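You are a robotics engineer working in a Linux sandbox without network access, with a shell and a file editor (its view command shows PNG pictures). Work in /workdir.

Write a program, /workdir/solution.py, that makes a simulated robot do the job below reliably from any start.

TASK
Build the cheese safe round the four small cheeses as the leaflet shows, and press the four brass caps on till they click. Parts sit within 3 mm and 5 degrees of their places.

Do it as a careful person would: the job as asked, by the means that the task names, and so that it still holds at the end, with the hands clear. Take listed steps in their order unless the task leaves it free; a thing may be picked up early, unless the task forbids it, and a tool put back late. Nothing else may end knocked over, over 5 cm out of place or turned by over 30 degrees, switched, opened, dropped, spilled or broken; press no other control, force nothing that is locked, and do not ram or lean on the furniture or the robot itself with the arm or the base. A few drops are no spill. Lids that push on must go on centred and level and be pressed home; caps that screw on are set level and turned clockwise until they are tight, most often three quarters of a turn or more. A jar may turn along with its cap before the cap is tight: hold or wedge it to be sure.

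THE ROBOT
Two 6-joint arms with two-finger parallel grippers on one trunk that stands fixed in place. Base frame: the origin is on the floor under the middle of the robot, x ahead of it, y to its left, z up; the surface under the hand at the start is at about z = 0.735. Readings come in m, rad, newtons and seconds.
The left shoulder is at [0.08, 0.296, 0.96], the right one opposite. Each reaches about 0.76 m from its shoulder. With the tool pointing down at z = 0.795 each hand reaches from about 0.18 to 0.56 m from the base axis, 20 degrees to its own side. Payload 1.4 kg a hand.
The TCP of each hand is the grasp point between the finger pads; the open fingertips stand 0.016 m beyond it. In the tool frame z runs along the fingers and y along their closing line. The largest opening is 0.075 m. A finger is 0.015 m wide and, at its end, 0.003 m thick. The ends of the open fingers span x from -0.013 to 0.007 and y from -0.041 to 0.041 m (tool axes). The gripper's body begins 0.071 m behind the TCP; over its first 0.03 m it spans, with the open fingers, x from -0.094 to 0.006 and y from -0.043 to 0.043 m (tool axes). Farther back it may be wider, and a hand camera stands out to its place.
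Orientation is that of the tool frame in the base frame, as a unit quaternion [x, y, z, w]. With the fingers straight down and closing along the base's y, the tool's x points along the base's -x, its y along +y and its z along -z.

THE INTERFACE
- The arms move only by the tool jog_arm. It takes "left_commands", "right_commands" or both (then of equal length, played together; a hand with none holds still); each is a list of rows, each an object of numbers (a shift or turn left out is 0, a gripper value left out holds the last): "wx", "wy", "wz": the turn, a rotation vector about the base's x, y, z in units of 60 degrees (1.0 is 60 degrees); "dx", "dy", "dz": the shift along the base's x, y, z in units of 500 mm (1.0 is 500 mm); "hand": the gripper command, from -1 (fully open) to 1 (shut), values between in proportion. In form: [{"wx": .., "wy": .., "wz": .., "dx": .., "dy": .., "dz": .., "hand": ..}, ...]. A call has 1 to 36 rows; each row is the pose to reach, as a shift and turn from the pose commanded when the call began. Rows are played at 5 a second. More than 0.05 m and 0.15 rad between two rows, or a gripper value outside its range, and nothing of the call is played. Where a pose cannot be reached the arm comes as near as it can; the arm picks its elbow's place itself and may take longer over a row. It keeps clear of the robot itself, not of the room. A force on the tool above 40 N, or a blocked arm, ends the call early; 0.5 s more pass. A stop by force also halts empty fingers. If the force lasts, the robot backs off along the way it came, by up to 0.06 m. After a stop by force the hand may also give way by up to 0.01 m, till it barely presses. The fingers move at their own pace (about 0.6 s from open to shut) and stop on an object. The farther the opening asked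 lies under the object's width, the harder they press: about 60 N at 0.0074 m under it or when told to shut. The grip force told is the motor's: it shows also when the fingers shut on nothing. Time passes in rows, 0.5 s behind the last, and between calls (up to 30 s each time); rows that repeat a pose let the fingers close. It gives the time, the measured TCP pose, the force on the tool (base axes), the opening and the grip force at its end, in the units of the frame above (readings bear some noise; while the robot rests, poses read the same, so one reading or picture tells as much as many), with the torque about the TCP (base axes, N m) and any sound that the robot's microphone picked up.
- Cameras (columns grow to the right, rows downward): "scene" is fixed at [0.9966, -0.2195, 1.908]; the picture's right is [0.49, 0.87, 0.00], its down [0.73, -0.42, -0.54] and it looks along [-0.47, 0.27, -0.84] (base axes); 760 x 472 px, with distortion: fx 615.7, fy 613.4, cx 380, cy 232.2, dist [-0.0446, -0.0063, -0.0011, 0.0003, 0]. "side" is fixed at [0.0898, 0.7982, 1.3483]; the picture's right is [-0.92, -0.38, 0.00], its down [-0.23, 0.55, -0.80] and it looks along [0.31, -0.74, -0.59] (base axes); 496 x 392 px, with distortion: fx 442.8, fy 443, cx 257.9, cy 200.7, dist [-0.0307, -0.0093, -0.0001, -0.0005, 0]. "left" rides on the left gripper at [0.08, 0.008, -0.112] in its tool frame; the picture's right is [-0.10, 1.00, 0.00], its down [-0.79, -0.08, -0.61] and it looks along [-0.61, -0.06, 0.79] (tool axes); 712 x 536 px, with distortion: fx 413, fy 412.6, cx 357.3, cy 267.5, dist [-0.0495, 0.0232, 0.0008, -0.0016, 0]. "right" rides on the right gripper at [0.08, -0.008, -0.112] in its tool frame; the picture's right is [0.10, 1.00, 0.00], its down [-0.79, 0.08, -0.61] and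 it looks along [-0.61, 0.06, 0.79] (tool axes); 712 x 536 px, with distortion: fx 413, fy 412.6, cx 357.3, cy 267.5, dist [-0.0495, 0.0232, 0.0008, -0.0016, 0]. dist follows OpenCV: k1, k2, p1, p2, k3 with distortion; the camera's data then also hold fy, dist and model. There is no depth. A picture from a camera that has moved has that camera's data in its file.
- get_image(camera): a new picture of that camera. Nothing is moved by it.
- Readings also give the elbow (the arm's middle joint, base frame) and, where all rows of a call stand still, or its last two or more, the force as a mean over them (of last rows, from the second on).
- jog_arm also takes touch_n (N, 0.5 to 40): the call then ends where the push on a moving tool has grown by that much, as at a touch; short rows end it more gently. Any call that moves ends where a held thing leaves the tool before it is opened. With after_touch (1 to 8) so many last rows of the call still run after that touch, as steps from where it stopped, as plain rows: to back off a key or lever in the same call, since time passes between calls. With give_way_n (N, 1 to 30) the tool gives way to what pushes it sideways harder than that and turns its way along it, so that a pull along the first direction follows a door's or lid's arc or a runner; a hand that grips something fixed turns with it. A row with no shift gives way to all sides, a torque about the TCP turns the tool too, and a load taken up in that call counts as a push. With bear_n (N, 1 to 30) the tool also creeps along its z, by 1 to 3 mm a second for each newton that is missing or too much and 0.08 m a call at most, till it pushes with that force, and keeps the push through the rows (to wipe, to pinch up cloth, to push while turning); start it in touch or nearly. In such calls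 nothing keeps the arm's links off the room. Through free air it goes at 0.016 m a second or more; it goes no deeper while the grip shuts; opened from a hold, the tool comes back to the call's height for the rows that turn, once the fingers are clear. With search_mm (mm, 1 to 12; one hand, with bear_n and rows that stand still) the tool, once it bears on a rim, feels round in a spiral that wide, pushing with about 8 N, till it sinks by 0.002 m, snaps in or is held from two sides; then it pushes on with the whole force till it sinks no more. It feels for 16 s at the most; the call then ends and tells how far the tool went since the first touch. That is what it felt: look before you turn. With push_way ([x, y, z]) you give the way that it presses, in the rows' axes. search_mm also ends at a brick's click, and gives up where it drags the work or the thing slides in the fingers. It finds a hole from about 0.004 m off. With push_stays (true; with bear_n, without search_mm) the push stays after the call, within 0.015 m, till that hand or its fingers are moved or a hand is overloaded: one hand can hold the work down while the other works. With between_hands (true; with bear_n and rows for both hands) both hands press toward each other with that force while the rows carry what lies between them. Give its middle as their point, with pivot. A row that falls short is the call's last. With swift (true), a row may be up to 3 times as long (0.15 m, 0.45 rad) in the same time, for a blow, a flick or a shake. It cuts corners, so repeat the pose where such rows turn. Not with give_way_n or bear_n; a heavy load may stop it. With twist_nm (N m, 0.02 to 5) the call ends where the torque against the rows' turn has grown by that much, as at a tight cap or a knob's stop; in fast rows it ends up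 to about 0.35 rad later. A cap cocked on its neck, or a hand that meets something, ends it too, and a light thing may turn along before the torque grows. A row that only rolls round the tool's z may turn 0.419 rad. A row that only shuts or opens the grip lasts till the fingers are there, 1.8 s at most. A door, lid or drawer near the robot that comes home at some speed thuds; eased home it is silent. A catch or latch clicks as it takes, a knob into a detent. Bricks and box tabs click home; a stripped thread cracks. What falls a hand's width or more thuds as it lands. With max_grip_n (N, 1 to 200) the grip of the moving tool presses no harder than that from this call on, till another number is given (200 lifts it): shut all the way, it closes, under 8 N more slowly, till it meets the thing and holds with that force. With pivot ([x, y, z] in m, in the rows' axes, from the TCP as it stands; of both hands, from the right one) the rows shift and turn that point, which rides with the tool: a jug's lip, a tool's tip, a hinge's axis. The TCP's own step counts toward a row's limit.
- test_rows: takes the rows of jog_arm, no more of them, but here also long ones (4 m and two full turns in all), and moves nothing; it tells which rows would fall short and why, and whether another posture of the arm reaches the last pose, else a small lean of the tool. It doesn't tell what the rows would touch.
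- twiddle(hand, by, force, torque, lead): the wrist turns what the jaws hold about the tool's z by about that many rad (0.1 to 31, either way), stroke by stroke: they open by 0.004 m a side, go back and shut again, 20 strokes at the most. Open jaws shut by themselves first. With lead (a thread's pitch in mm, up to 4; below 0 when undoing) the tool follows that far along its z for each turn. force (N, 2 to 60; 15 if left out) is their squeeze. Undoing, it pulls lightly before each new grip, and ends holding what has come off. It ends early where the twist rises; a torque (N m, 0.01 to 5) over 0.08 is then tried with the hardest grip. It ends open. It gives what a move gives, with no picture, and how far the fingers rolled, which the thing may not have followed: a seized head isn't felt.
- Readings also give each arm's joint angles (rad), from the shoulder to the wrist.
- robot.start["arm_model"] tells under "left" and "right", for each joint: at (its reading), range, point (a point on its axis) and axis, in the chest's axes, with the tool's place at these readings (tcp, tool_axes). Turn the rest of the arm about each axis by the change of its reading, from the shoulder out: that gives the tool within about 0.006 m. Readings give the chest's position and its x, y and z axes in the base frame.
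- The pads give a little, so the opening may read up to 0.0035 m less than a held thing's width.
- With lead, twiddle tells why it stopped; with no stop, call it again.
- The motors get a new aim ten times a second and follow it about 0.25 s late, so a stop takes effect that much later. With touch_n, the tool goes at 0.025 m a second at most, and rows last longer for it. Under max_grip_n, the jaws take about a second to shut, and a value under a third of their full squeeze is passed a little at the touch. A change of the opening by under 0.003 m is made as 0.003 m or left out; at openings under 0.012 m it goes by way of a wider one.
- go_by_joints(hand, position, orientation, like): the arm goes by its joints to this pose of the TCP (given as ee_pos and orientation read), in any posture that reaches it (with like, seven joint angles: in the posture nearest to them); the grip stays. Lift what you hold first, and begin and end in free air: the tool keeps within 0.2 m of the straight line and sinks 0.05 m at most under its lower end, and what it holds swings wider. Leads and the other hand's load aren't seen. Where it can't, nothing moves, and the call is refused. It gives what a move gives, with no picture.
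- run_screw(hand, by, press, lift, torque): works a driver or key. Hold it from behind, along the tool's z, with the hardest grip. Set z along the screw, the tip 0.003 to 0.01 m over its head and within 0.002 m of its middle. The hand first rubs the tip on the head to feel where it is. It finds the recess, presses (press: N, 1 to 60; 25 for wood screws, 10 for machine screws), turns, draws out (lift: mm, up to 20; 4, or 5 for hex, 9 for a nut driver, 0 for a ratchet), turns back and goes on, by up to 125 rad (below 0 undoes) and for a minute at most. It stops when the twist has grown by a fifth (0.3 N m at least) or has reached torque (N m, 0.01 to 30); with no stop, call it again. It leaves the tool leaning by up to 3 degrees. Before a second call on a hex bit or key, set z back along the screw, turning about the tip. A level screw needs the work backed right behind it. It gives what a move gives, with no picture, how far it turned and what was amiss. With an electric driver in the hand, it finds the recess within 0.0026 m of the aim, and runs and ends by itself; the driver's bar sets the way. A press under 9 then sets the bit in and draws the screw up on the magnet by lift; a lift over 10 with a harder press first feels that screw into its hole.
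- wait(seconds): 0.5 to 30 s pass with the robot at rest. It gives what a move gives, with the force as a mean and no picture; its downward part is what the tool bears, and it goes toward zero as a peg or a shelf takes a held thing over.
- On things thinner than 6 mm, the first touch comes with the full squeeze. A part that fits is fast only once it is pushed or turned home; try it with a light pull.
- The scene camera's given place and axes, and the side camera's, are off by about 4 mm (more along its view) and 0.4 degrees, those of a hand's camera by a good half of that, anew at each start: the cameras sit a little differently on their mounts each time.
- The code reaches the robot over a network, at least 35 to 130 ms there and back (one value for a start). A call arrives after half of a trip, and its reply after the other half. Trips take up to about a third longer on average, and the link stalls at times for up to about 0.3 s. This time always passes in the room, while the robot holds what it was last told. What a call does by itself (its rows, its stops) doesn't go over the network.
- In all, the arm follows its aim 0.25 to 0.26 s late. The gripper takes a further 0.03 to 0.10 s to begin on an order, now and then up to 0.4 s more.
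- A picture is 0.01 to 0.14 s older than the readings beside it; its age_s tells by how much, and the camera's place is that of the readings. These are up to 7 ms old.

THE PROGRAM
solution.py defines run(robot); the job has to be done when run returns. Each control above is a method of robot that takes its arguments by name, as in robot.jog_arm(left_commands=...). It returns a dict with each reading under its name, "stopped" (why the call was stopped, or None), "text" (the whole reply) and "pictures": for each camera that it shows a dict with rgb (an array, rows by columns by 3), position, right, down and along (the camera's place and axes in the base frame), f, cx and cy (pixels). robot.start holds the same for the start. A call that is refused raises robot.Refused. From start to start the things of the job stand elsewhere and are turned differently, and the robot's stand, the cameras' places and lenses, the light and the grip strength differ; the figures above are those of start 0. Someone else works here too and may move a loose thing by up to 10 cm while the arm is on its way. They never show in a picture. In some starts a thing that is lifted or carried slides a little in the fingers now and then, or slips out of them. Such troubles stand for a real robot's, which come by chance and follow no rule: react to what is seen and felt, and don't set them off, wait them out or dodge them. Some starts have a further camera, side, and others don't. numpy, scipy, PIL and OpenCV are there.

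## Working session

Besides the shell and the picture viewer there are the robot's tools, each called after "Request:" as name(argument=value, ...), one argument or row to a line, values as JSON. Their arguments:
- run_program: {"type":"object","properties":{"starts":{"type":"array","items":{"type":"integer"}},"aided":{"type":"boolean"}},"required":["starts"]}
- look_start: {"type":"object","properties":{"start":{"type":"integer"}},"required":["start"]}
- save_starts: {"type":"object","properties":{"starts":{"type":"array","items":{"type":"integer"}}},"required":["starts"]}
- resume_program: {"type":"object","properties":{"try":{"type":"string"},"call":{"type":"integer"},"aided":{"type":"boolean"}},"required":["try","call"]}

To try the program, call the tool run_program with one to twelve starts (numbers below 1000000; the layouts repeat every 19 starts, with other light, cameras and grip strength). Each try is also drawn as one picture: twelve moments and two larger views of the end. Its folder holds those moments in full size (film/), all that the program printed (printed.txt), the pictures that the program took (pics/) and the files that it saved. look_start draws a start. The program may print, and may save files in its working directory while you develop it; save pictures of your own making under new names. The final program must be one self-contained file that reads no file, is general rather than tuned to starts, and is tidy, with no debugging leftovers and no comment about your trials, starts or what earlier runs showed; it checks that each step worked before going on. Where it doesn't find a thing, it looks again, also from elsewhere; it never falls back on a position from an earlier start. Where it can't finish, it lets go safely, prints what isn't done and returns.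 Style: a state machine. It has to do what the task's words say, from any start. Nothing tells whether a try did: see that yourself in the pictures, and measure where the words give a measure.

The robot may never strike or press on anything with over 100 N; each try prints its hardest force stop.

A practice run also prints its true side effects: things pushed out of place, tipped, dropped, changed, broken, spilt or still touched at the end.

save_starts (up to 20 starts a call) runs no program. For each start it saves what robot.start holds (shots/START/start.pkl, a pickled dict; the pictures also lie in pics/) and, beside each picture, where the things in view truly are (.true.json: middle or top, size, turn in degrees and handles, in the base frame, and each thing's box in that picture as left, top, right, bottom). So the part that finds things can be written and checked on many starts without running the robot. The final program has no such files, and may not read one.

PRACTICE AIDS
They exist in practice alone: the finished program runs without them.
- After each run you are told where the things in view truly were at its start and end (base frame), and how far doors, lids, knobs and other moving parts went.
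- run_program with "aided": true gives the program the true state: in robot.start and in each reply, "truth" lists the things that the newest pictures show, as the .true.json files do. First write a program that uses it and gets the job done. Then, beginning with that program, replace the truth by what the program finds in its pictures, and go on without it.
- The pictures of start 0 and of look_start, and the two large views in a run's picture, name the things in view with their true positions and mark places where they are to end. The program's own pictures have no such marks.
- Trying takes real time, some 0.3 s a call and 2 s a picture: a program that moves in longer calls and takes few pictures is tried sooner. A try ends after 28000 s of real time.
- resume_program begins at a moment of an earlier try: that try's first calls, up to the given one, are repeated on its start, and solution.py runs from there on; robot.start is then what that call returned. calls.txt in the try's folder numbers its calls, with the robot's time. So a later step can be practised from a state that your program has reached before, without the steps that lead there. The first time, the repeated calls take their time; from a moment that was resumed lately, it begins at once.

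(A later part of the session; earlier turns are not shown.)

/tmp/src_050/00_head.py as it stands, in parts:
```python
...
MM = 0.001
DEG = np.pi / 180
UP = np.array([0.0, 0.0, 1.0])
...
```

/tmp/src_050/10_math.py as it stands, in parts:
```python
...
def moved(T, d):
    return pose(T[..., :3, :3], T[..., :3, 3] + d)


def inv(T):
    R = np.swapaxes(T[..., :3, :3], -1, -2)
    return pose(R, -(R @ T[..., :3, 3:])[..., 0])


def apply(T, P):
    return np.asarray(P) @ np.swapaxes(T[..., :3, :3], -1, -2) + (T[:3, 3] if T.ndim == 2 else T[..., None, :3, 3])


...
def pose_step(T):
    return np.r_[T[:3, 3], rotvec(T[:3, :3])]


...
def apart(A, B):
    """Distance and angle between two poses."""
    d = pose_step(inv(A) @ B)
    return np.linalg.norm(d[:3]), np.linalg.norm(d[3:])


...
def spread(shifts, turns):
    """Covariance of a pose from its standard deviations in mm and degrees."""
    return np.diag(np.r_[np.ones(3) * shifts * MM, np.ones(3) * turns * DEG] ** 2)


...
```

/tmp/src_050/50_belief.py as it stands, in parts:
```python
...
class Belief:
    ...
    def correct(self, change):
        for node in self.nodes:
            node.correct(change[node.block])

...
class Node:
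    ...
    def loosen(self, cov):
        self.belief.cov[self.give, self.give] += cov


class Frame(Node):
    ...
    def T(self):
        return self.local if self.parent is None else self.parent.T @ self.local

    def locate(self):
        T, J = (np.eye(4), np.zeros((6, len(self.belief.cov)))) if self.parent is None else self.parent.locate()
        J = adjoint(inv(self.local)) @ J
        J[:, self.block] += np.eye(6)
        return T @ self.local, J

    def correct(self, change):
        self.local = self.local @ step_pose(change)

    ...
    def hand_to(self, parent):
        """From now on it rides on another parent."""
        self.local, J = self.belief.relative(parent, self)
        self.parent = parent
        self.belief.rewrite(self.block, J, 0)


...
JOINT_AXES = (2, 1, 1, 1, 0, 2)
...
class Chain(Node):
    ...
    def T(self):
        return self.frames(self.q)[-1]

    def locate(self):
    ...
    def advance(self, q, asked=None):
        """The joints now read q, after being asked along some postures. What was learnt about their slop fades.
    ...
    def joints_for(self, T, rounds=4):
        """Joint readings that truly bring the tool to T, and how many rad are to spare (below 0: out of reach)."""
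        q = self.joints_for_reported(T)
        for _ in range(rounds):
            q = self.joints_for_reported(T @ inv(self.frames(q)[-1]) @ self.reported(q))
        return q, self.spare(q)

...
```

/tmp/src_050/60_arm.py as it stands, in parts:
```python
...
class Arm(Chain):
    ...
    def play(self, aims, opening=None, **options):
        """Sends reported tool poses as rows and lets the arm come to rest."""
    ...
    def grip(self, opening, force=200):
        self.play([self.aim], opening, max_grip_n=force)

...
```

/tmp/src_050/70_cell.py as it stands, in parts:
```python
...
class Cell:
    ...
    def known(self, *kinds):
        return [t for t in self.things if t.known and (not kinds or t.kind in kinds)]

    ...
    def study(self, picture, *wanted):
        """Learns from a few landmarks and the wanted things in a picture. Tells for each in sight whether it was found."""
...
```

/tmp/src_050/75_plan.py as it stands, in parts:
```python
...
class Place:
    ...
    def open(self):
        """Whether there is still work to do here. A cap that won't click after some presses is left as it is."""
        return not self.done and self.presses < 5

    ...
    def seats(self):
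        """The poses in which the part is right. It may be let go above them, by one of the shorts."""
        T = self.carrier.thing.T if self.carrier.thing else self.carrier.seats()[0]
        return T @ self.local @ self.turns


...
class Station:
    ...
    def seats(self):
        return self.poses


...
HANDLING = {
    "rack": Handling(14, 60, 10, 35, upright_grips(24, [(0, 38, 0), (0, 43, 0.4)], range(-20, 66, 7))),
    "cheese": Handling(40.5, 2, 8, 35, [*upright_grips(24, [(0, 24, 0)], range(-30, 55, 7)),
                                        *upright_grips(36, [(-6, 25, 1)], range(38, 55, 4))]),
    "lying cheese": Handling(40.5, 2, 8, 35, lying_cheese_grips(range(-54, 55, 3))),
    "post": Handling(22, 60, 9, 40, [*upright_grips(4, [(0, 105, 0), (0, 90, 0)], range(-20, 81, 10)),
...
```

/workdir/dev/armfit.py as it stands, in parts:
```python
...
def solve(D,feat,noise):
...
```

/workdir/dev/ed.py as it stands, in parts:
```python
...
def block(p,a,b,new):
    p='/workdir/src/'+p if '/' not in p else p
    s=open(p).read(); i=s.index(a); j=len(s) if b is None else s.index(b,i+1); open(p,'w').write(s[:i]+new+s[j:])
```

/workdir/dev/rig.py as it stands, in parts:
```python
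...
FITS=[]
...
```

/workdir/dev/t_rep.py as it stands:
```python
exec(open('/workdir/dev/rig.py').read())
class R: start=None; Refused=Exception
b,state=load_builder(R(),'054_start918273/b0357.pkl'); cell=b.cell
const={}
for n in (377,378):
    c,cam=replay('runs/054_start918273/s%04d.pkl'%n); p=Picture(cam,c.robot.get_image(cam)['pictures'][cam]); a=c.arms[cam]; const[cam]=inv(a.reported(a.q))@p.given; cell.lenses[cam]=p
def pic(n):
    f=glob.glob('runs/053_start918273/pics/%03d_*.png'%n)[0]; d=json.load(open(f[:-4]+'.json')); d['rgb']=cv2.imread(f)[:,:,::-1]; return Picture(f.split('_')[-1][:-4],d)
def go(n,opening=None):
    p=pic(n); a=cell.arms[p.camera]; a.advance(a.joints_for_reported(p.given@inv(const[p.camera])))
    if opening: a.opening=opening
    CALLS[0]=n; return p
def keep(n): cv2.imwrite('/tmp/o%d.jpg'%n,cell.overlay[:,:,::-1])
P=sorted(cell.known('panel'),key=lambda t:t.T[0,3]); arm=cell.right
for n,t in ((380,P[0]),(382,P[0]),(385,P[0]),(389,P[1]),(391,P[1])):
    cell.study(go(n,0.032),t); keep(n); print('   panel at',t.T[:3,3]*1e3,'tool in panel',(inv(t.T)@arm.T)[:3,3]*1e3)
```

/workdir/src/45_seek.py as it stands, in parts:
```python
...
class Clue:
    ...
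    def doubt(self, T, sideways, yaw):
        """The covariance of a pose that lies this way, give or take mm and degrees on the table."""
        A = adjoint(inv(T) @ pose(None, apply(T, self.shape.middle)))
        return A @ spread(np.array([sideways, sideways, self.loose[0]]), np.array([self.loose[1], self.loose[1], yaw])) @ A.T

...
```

View /workdir/v/a.png

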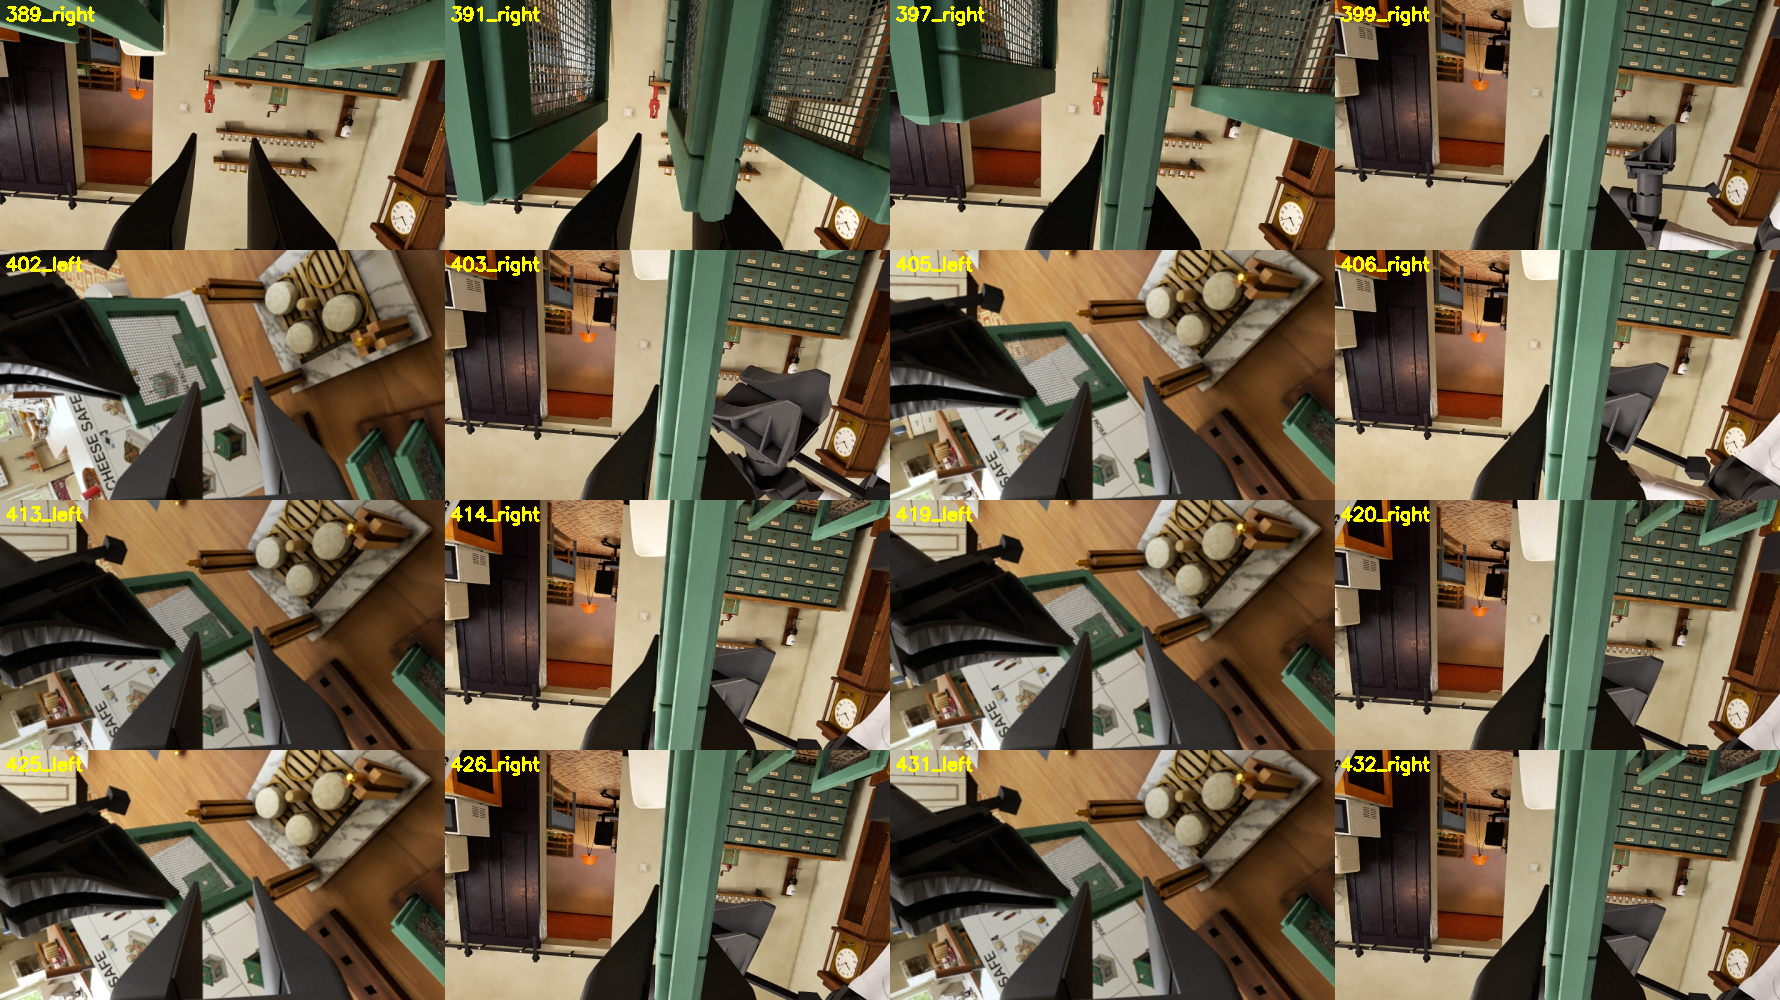

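```bash
cd /workdir; cat >> dev/t_rep.py <<'EOF'
t=P[1]; how=HANDLING['panel']; base=cell.known('base')[0]
# the grip: nearest one to the tool's pose
k=np.argmin([apart(t.T@g,arm.T)[0]+0.1*apart(t.T@g,arm.T)[1] for g in how.grips]); grip=how.grips[k]; print('grip',grip[:3,3]*1e3,apart(t.T@grip,arm.T))
arm.advance(arm.joints_for(t.T@grip)[0]); arm.opening=0.0105
t.hand_to(arm); arm.held=t; t.local[1,3]-=apply(t.local,grip[:3,3])[1]; t.loosen(t.play(1.2)+spread(.3,.8))
def off():
    S=min((s for p in b.steps[3] for s in p.seats()),key=lambda s:apart(moved(s,UP*.11),t.T)[0]+.05*apart(s,t.T)[1])
    return pose_step(inv(S)@t.T)*U, 'in hand',pose_step(t.local@grip)*U
cell.study(go(397),t); keep(397); print(*off())
cell.study(go(399),t,base); keep(399); print(*off())
for l,r in ((402,403),(405,406),(413,414),(419,420),(425,426),(431,432),(438,439),(448,449),(451,452),(458,459),(465,466),(471,472),(477,478),(483,484)):
    pr=go(r); cell.study(go(l),t,base); keep(l); print(*off()); cell.study(pr,t,base); keep(r); print(*off())
EOF
python3 dev/t_rep.py 2>&1 | cut -c1-260
```

```text
[380] look right 0.2s !panel0 n15 s0.49 x1 d-0.4,0.9,-0.9 r0.1 | !panel0 n15 s0.55 x1 d-0.3,1.2,-0.9 r0.2 | !panel0 n29 s0.42 x14 d0.3,8.0,1.0 r2.6 | !panel0 n0 s0.00 x0 d0.0,0.0,0.0 r0.0
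   panel at [334.09 284.25 739.21] tool in panel [ -1.65  -5.12 162.67]
[382] look right 0.1s panel0 n97 s0.91 x1 d-0.2,1.2,-0.8 r0.1 | panel2 n120 s0.93 x0 d-0.1,-0.0,0.0 r0.0 | panel1 n109 s0.89 x0 d0.0,-0.0,-0.0 r0.0 | panel3 n108 s0.91 x1 d-0.2,-0.0,0.1 r0.0
   panel at [334.05 284.26 739.21] tool in panel [-124.28   17.37  166.97]
[385] look right 0.1s panel0 n25 s0.64 x2 d0.1,1.7,-0.8 r0.2
   panel at [334.03 284.25 739.21] tool in panel [ 15.55 -10.35 165.98]
[389] look right 0.1s panel1 n20 s0.72 x1 d0.1,1.3,-0.5 r0.1
   panel at [384.21 284.22 739.3 ] tool in panel [ 18.63  -3.58 163.49]
[391] look right 0.1s panel1 n22 s0.78 x0 d-0.0,0.0,-0.0 r0.0 | panel2 n38 s0.92 x1 d-0.2,0.0,0.4 r0.1
   panel at [384.23 284.22 739.3 ] tool in panel [ 20.94  -4.61 120.73]
grip [ 20.   0. 107.] (np.float64(0.01451312302113463), np.float64(0.021443818009196192))
[397] look right 0.1s panel1 n20 s0.94 x1 d-1.3,0.8,0.1 r0.7
[242.54  23.4    8.99   0.41  -0.8    1.14] in hand [-0.27 -0.11  0.89 -0.37  0.51  0.39]
[399] look right 0.0s panel1 n20 s0.93 x0 d0.4,-0.4,-0.0 r0.3
[  1.66  -7.62 148.68  -0.62  -1.32   0.97] in hand [-0.34 -0.5   1.11 -0.03  0.42  0.46]
[402] look left 0.2s base0 n540 s0.91 x6 d-2.1,-2.3,0.2 r0.3 | panel1 n91 s0.76 x3 d-1.6,-1.0,-0.3 r0.5 | panel2 n89 s0.91 x1 d0.0,-0.2,-0.0 r0.0 | !rack0 n106 s0.33 x0 d0.0,-0.0,0.0 r0.0
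[ -1.26  -7.99 147.88  -0.75  -0.81   0.95] in hand [ 0.09 -0.96  0.71  0.27  0.43  0.49]
[402] look right 0.0s panel1 n20 s0.85 x0 d0.1,-0.0,0.0 r0.0
[ -1.26  -8.   147.88  -0.77  -0.8    0.95] in hand [ 0.01 -0.92  0.87  0.26  0.43  0.46]
[405] look left 0.1s base0 n554 s0.92 x1 d0.5,1.1,-0.6 r0.1 | panel1 n103 s0.92 x4 d-0.5,-0.0,-0.1 r0.2 | panel3 n52 s0.86 x0 d0.0,-0.0,0.1 r0.0 | !rack0 n102 s0.33 x0 d0.0,0.0,0.0 r0.0
[ -1.45  -8.05 147.92  -0.92  -0.68   1.05] in hand [ 0.25 -0.78  0.91  0.2   0.57  0.36]
[405] look right 0.0s panel1 n20 s0.90 x0 d0.1,-0.0,0.0 r0.0
[ -1.45  -8.05 147.92  -0.92  -0.68   1.05] in hand [ 0.19 -0.76  1.01  0.2   0.57  0.34]
[413] look left 0.1s base0 n551 s0.92 x0 d-0.0,-0.0,0.0 r0.0 | panel1 n98 s0.85 x1 d0.3,0.6,-0.3 r0.1 | panel3 n53 s0.85 x0 d0.0,0.0,0.0 r0.0 | !rack0 n102 s0.34 x0 d0.0,0.0,0.0 r0.0
[  1.96  -6.49 127.3   -1.22   3.68   0.58] in hand [ 0.35 -0.73  1.12  0.2   0.6   0.32]
[413] look right 0.1s panel1 n19 s0.80 x0 d0.0,-0.0,0.0 r0.0 | panel0 n63 s0.76 x0 d0.2,-0.3,0.2 r0.1 | panel2 n45 s0.77 x1 d-0.2,-0.1,-0.1 r0.1
[  2.09  -6.37 127.46  -1.29   3.68   0.63] in hand [ 0.27 -0.81  0.95  0.23  0.61  0.32]
[419] look left 0.1s base0 n544 s0.87 x0 d-0.1,-0.1,0.0 r0.0 | panel1 n95 s0.83 x1 d0.0,0.3,-0.1 r0.0 | panel3 n54 s0.84 x0 d0.0,0.0,0.0 r0.0 | !rack0 n102 s0.35 x0 d0.0,0.0,0.0 r0.0
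[  1.68  -4.18 119.09  -0.46   4.07   0.63] in hand [ 0.3  -0.78  0.99  0.22  0.62  0.3 ]
[419] look right 0.1s panel1 n20 s0.82 x0 d0.0,-0.0,0.0 r0.0 | panel0 n64 s0.88 x1 d0.1,0.1,0.2 r0.0 | panel2 n55 s0.83 x0 d0.0,-0.0,0.0 r0.0
[  1.61  -4.27 118.97  -0.48   4.09   0.62] in hand [ 0.2  -0.77  1.    0.23  0.62  0.29]
[425] look left 0.1s base0 n551 s0.81 x0 d-0.0,-0.1,0.1 r0.0 | panel1 n96 s0.86 x1 d0.5,0.6,-0.1 r0.1 | panel3 n54 s0.93 x0 d-0.0,0.0,-0.0 r0.0 | !rack0 n102 s0.36 x0 d0.0,0.0,0.0 r0.0
[  3.09  -6.24 123.05  -0.85   3.88   0.68] in hand [ 0.23 -0.76  1.07  0.23  0.63  0.28]
[425] look right 0.1s panel1 n20 s0.86 x0 d0.0,-0.0,0.0 r0.0 | panel0 n63 s0.86 x0 d-0.0,-0.2,-0.1 r0.0 | panel2 n53 s0.80 x1 d-0.1,-0.1,-0.1 r0.0
[  3.23  -6.1  123.19  -0.88   3.87   0.71] in hand [ 0.18 -0.75  1.09  0.24  0.65  0.27]
[431] look left 0.1s base0 n547 s0.80 x1 d-0.1,-0.1,0.1 r0.0 | panel1 n94 s0.89 x0 d-0.1,-0.0,0.0 r0.0 | panel3 n54 s0.82 x0 d0.0,0.0,-0.0 r0.0 | !rack0 n102 s0.32 x0 d0.0,0.0,0.0 r0.0
[  2.65  -6.23 121.24  -0.85   3.88   0.6 ] in hand [ 0.2  -0.74  1.1   0.23  0.64  0.25]
[431] look right 0.1s panel1 n20 s0.92 x0 d0.0,-0.0,0.0 r0.0 | panel0 n64 s0.84 x1 d0.0,0.2,0.2 r0.0 | panel2 n54 s0.74 x0 d-0.0,-0.0,0.0 r0.0
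[  2.57  -6.35 121.11  -0.87   3.89   0.59] in hand [ 0.13 -0.72  1.12  0.23  0.65  0.25]
[438] look left 0.1s base0 n551 s0.81 x0 d-0.0,-0.1,0.0 r0.0 | panel1 n95 s0.88 x1 d-0.1,-0.2,0.1 r0.0 | panel3 n54 s0.87 x0 d0.0,0.0,-0.0 r0.0 | !rack0 n102 s0.33 x0 d0.0,-0.0,0.0 r0.0
[  4.28  -7.32 124.42  -1.25   3.52   0.61] in hand [ 0.13 -0.72  1.13  0.24  0.66  0.24]
[438] look right 0.1s panel1 n20 s0.92 x0 d0.0,-0.0,0.0 r0.0 | panel0 n63 s0.83 x0 d-0.0,0.0,-0.0 r0.0 | panel2 n47 s0.74 x0 d-0.0,-0.0,-0.0 r0.0
[  4.32  -7.32 124.44  -1.26   3.52   0.61] in hand [ 0.13 -0.72  1.14  0.24  0.67  0.23]
[448] look left 0.1s base0 n533 s0.92 x1 d-0.6,-0.2,0.1 r0.1 | panel1 n85 s0.77 x1 d-0.2,-0.7,0.3 r0.1 | panel2 n91 s0.82 x1 d0.0,-0.2,-0.0 r0.0 | !rack0 n106 s0.30 x0 d-0.0,-0.0,0.0 r0.0
[  0.72  -4.48 150.01  -0.63  -0.62   0.94] in hand [ 0.15 -0.71  1.13  0.24  0.65  0.22]
[448] look right 0.0s panel1 n20 s0.92 x0 d0.0,-0.0,0.0 r0.0
[  0.73  -4.48 150.01  -0.63  -0.62   0.94] in hand [ 0.13 -0.7   1.16  0.24  0.66  0.21]
[451] look left 0.1s base0 n553 s0.92 x1 d0.9,1.0,-0.0 r0.1 | panel1 n105 s0.93 x1 d-0.2,0.1,0.1 r0.1 | panel3 n53 s0.81 x1 d-0.0,-0.1,0.1 r0.0 | !rack0 n104 s0.35 x0 d0.0,0.0,0.0 r0.0
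[  0.71  -4.53 150.15  -0.67  -0.63   0.92] in hand [ 0.16 -0.7   1.17  0.25  0.65  0.21]
[451] look right 0.0s panel1 n20 s1.00 x0 d0.0,-0.0,0.0 r0.0
[  0.71  -4.53 150.15  -0.68  -0.62   0.92] in hand [ 0.15 -0.7   1.19  0.25  0.66  0.2 ]
[458] look left 0.1s base0 n544 s0.89 x0 d-0.1,-0.1,0.0 r0.0 | panel1 n102 s0.93 x1 d-0.8,-1.0,0.2 r0.2 | panel3 n53 s0.91 x0 d-0.0,0.0,0.0 r0.0 | !rack0 n103 s0.37 x0 d0.0,0.0,-0.0 r0.0
[  4.21  -6.5  125.73  -1.3   -5.87   0.63] in hand [ 0.18 -0.71  1.16  0.27  0.67  0.2 ]
[458] look right 0.0s panel1 n20 s0.94 x0 d0.0,-0.0,0.0 r0.0
[  4.21  -6.5  125.73  -1.3   -5.87   0.63] in hand [ 0.17 -0.71  1.16  0.27  0.67  0.19]
[465] look left 0.1s base0 n545 s0.92 x0 d-0.1,-0.0,0.0 r0.0 | panel1 n105 s0.95 x2 d0.2,-0.2,0.1 r0.1 | panel3 n52 s0.85 x0 d-0.0,-0.0,0.0 r0.0 | !rack0 n102 s0.32 x0 d-0.0,-0.0,0.0 r0.0
[  4.96  -6.9  126.37  -1.41  -5.9    0.69] in hand [ 0.2  -0.71  1.18  0.28  0.67  0.19]
[465] look right 0.0s panel1 n20 s0.94 x0 d0.0,-0.0,-0.0 r0.0
[  4.95  -6.9  126.37  -1.41  -5.9    0.68] in hand [ 0.19 -0.71  1.18  0.28  0.67  0.19]
[471] look left 0.1s base0 n545 s0.91 x0 d-0.1,-0.1,0.0 r0.0 | panel1 n107 s0.92 x2 d0.3,0.4,-0.2 r0.0 | panel3 n52 s0.81 x0 d-0.0,-0.0,0.0 r0.0 | !rack0 n102 s0.37 x0 d0.0,0.0,0.0 r0.0
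[  5.88  -6.12 125.1   -1.07  -5.89   0.72] in hand [ 0.22 -0.72  1.21  0.28  0.67  0.19]
[471] look right 0.0s panel1 n20 s0.94 x0 d0.0,-0.0,-0.0 r0.0
[  5.88  -6.12 125.09  -1.07  -5.89   0.72] in hand [ 0.21 -0.72  1.21  0.29  0.67  0.19]
[477] look left 0.1s base0 n543 s0.89 x1 d-0.1,-0.1,-0.0 r0.0 | panel1 n108 s0.94 x0 d0.0,0.1,-0.1 r0.0 | panel3 n52 s0.80 x0 d-0.0,-0.0,-0.0 r0.0 | !rack0 n102 s0.34 x0 d0.0,0.0,0.0 r0.0
[  5.53  -5.22 125.1   -1.09  -5.81   0.84] in hand [ 0.22 -0.72  1.23  0.29  0.67  0.19]
[477] look right 0.0s panel1 n20 s0.94 x0 d0.0,-0.0,-0.0 r0.0
[  5.52  -5.22 125.1   -1.09  -5.81   0.84] in hand [ 0.22 -0.72  1.24  0.3   0.67  0.18]
[483] look left 0.1s base0 n544 s0.92 x0 d-0.1,-0.0,-0.0 r0.0 | panel1 n108 s0.94 x1 d-0.5,-0.4,0.1 r0.1 | panel3 n52 s0.79 x0 d-0.0,-0.0,0.0 r0.0 | !rack0 n102 s0.34 x0 d0.0,0.0,0.0 r0.0
[  5.05  -6.68 124.88  -1.34  -5.89   0.61] in hand [ 0.23 -0.73  1.22  0.3   0.67  0.18]
[483] look right 0.0s panel1 n20 s1.00 x0 d0.0,-0.0,-0.0 r0.0
[  5.05  -6.68 124.88  -1.34  -5.89   0.6 ] in hand [ 0.23 -0.73  1.23  0.3   0.67  0.18]
```

```bash
cd /workdir; sed -n 1,12p dev/t_rep.py > dev/t_rep2.py; cat >> dev/t_rep2.py <<'EOF'
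import io
quiet=open('/dev/null','w'); _log=quiet
cv2_imwrite=cv2.imwrite; cv2.imwrite=lambda *a:None
P=sorted(cell.known('panel'),key=lambda t:t.T[0,3]); arm=cell.right
for n,t in ((382,P[0]),(389,P[1]),(391,P[1])): cell.study(go(n,0.032),t)
t=P[1]; how=HANDLING['panel']; base=cell.known('base')[0]
k=np.argmin([apart(t.T@g,arm.T)[0]+0.1*apart(t.T@g,arm.T)[1] for g in how.grips]); grip=how.grips[k]
arm.advance(arm.joints_for(t.T@grip)[0]); arm.opening=0.0105
t.hand_to(arm); arm.held=t; t.local[1,3]-=apply(t.local,grip[:3,3])[1]; t.loosen(t.play(1.2)+spread(.3,.8))
def off():
    S=min((s for p in b.steps[3] for s in p.seats()),key=lambda s:apart(moved(s,UP*.11),t.T)[0]+.05*apart(s,t.T)[1])
    return pose_step(inv(S)@t.T)*U
cell.study(go(397),t); cell.study(go(399),t,base)
links=np.repeat([(7 * MM, 0.7 * DEG)] + [(0.7 * MM, 0.08 * DEG)] * 5, 3, 1); links[np.arange(6), 3 + np.array(JOINT_AXES)] = np.array([1.5, 1.5, 1.5, 2.5, 2.5, 3]) * DEG
L=np.arange(arm.block.start,arm.block.start+36)
def forget(share): cell.belief.cov[L,L]+=(share*links.ravel())**2
# spoil the arm: move the believed panel by the given way (in its own axes), along the link errors
way=np.array(eval(sys.argv[1]))*MM; share=float(sys.argv[2])
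J=t.locate()[1][:,L]; C=np.diag(links.ravel()**2); d=np.zeros(len(cell.belief.cov)); d[L]=C@J.T@np.linalg.solve(J@C@J.T,np.r_[way,0,0,0]); cell.belief.correct(d)
print('spoilt',off())
for l,r in ((402,403),(405,406),(413,414),(419,420),(425,426),(431,432),(438,439),(448,449),(451,452),(458,459),(465,466),(471,472)):
    if l==448:
        go(445); forget(share); t.loosen(t.play(2)); cell.study(go(445),t,base); print('forget',np.sqrt(np.diag(cell.belief.doubt(base,t)))*U)
    pr=go(r); s=cell.study(go(l),t,base); f=[(round(f.share,2),round(f.surprise)) for u,f,d in FITS if u is t]; cell.study(pr,t,base); print(l,s.get(t),off(),f)
EOF
for a in "(-2,7,-6) 0" "(-2,7,-6) 0.15" "(-3,6,-9) 0" "(-3,6,-9) 0.15" ; do echo == $a; python3 dev/t_rep2.py $a 2>&1 | cut -c1-200; done
```

```text
== (-2,7,-6) 0
spoilt [ -0.12  -0.5  142.7   -0.61  -1.37   0.99]
402 True [ -0.37  -6.1  150.15  -2.36  -0.88   1.39] [(np.float64(0.39), 6), (np.float64(0.41), 6), (np.float64(0.72), 11), (np.float64(0.47), 11), (np.float64(0.81), 7), (np.float64(0.78), 3)]
405 True [ -0.62  -6.69 149.68  -2.2   -0.67   1.26] [(np.float64(0.87), 5)]
413 True [  2.91  -4.82 129.32  -2.37   3.76   0.73] [(np.float64(0.89), 11)]
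419 True [  2.45  -2.88 120.77  -1.55   4.17   0.72] [(np.float64(0.89), 1)]
425 True [  3.93  -4.72 124.96  -1.87   3.98   0.8 ] [(np.float64(0.89), 3)]
431 True [  3.28  -4.97 122.88  -1.84   4.     0.68] [(np.float64(0.88), 3)]
438 True [  5.02  -5.96 126.21  -2.21   3.63   0.71] [(np.float64(0.84), 2)]
forget [2.86 1.09 2.26 0.35 1.71 0.34]
448 True [  2.42  -2.28 151.97  -1.6   -0.76   0.79] [(np.float64(0.79), 9)]
451 True [  2.14  -2.66 152.01  -1.66  -0.62   0.87] [(np.float64(0.79), 3)]
458 True [  5.19  -4.54 128.09  -2.39  -5.78   0.45] [(np.float64(0.73), 27)]
465 True [  5.89  -5.04 128.6   -2.47  -5.76   0.49] [(np.float64(0.75), 4)]
471 True [  6.72  -4.45 127.27  -2.1   -5.73   0.54] [(np.float64(0.8), 1)]
== (-2,7,-6) 0.15
spoilt [ -0.12  -0.5  142.7   -0.61  -1.37   0.99]
402 True [ -0.37  -6.1  150.15  -2.36  -0.88   1.39] [(np.float64(0.39), 6), (np.float64(0.41), 6), (np.float64(0.72), 11), (np.float64(0.47), 11), (np.float64(0.81), 7), (np.float64(0.78), 3)]
405 True [ -0.62  -6.69 149.68  -2.2   -0.67   1.26] [(np.float64(0.87), 5)]
413 True [  2.91  -4.82 129.32  -2.37   3.76   0.73] [(np.float64(0.89), 11)]
419 True [  2.45  -2.88 120.77  -1.55   4.17   0.72] [(np.float64(0.89), 1)]
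425 True [  3.93  -4.72 124.96  -1.87   3.98   0.8 ] [(np.float64(0.89), 3)]
431 True [  3.28  -4.97 122.88  -1.84   4.     0.68] [(np.float64(0.88), 3)]
438 True [  5.02  -5.96 126.21  -2.21   3.63   0.71] [(np.float64(0.84), 2)]
forget [3.78 3.07 3.91 0.73 1.74 0.52]
448 True [  2.02  -3.19 151.34  -1.56  -0.73   0.98] [(np.float64(0.8), 2)]
451 True [  1.62  -3.53 151.25  -1.4   -0.63   1.04] [(np.float64(0.9), 3)]
458 True [  4.74  -5.82 126.87  -2.12  -5.82   0.7 ] [(np.float64(0.89), 12)]
465 True [  5.46  -6.25 127.42  -2.13  -5.85   0.75] [(np.float64(0.92), 3)]
471 True [  6.32  -5.56 126.    -1.7   -5.84   0.78] [(np.float64(0.94), 2)]
== (-3,6,-9) 0
spoilt [ -1.03  -1.52 139.68  -0.61  -1.37   0.99]
402 True [ -0.22  -5.29 150.28  -1.98  -0.78   1.53] [(np.float64(0.33), 8), (np.float64(0.34), 9), (np.float64(0.45), 9), (np.float64(0.52), 8), (np.float64(0.79), 7), (np.float64(0.74), 2)]
405 True [ -0.46  -6.03 149.94  -1.92  -0.54   1.37] [(np.float64(0.83), 7)]
413 True [  2.84  -4.81 129.44  -2.12   3.81   0.8 ] [(np.float64(0.87), 4)]
419 True [  2.49  -2.75 120.99  -1.27   4.17   0.8 ] [(np.float64(0.84), 1)]
425 True [  3.92  -4.7  125.03  -1.6    3.96   0.87] [(np.float64(0.88), 0)]
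431 True [  3.38  -4.81 123.09  -1.57   3.96   0.76] [(np.float64(0.91), 1)]
438 True [  5.11  -5.78 126.46  -1.94   3.59   0.8 ] [(np.float64(0.86), 2)]
forget [3.23 1.12 2.26 0.4  1.95 0.35]
448 True [  2.22  -2.06 152.17  -1.26  -0.44   1.02] [(np.float64(0.7), 3)]
451 True [  2.02  -2.34 152.3   -1.31  -0.44   1.24] [(np.float64(0.82), 4)]
458 True [  5.94  -3.65 129.01  -2.25  -5.72   1.02] [(np.float64(0.7), 19)]
465 True [  6.53  -4.35 129.31  -2.35  -5.72   1.02] [(np.float64(0.77), 4)]
471 True [  7.26  -3.97 127.86  -1.99  -5.71   1.04] [(np.float64(0.83), 2)]
== (-3,6,-9) 0.15
spoilt [ -1.03  -1.52 139.68  -0.61  -1.37   0.99]
402 True [ -0.22  -5.29 150.28  -1.98  -0.78   1.53] [(np.float64(0.33), 8), (np.float64(0.34), 9), (np.float64(0.45), 9), (np.float64(0.52), 8), (np.float64(0.79), 7), (np.float64(0.74), 2)]
405 True [ -0.46  -6.03 149.94  -1.92  -0.54   1.37] [(np.float64(0.83), 7)]
413 True [  2.84  -4.81 129.44  -2.12   3.81   0.8 ] [(np.float64(0.87), 4)]
419 True [  2.49  -2.75 120.99  -1.27   4.17   0.8 ] [(np.float64(0.84), 1)]
425 True [  3.92  -4.7  125.03  -1.6    3.96   0.87] [(np.float64(0.88), 0)]
431 True [  3.38  -4.81 123.09  -1.57   3.96   0.76] [(np.float64(0.91), 1)]
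438 True [  5.11  -5.78 126.46  -1.94   3.59   0.8 ] [(np.float64(0.86), 2)]
forget [4.07 3.03 3.9  0.75 1.97 0.52]
448 True [  2.01  -2.78 151.61  -1.21  -0.68   1.13] [(np.float64(0.78), 1)]
451 True [  1.72  -3.05 151.67  -1.16  -0.58   1.23] [(np.float64(0.89), 2)]
458 True [  5.32  -5.06 127.7   -2.08  -5.87   0.98] [(np.float64(0.89), 10)]
465 True [  5.89  -5.68 128.    -2.09  -5.88   0.97] [(np.float64(0.9), 3)]
471 True [  6.69  -5.06 126.57  -1.67  -5.85   0.99] [(np.float64(0.91), 2)]
```

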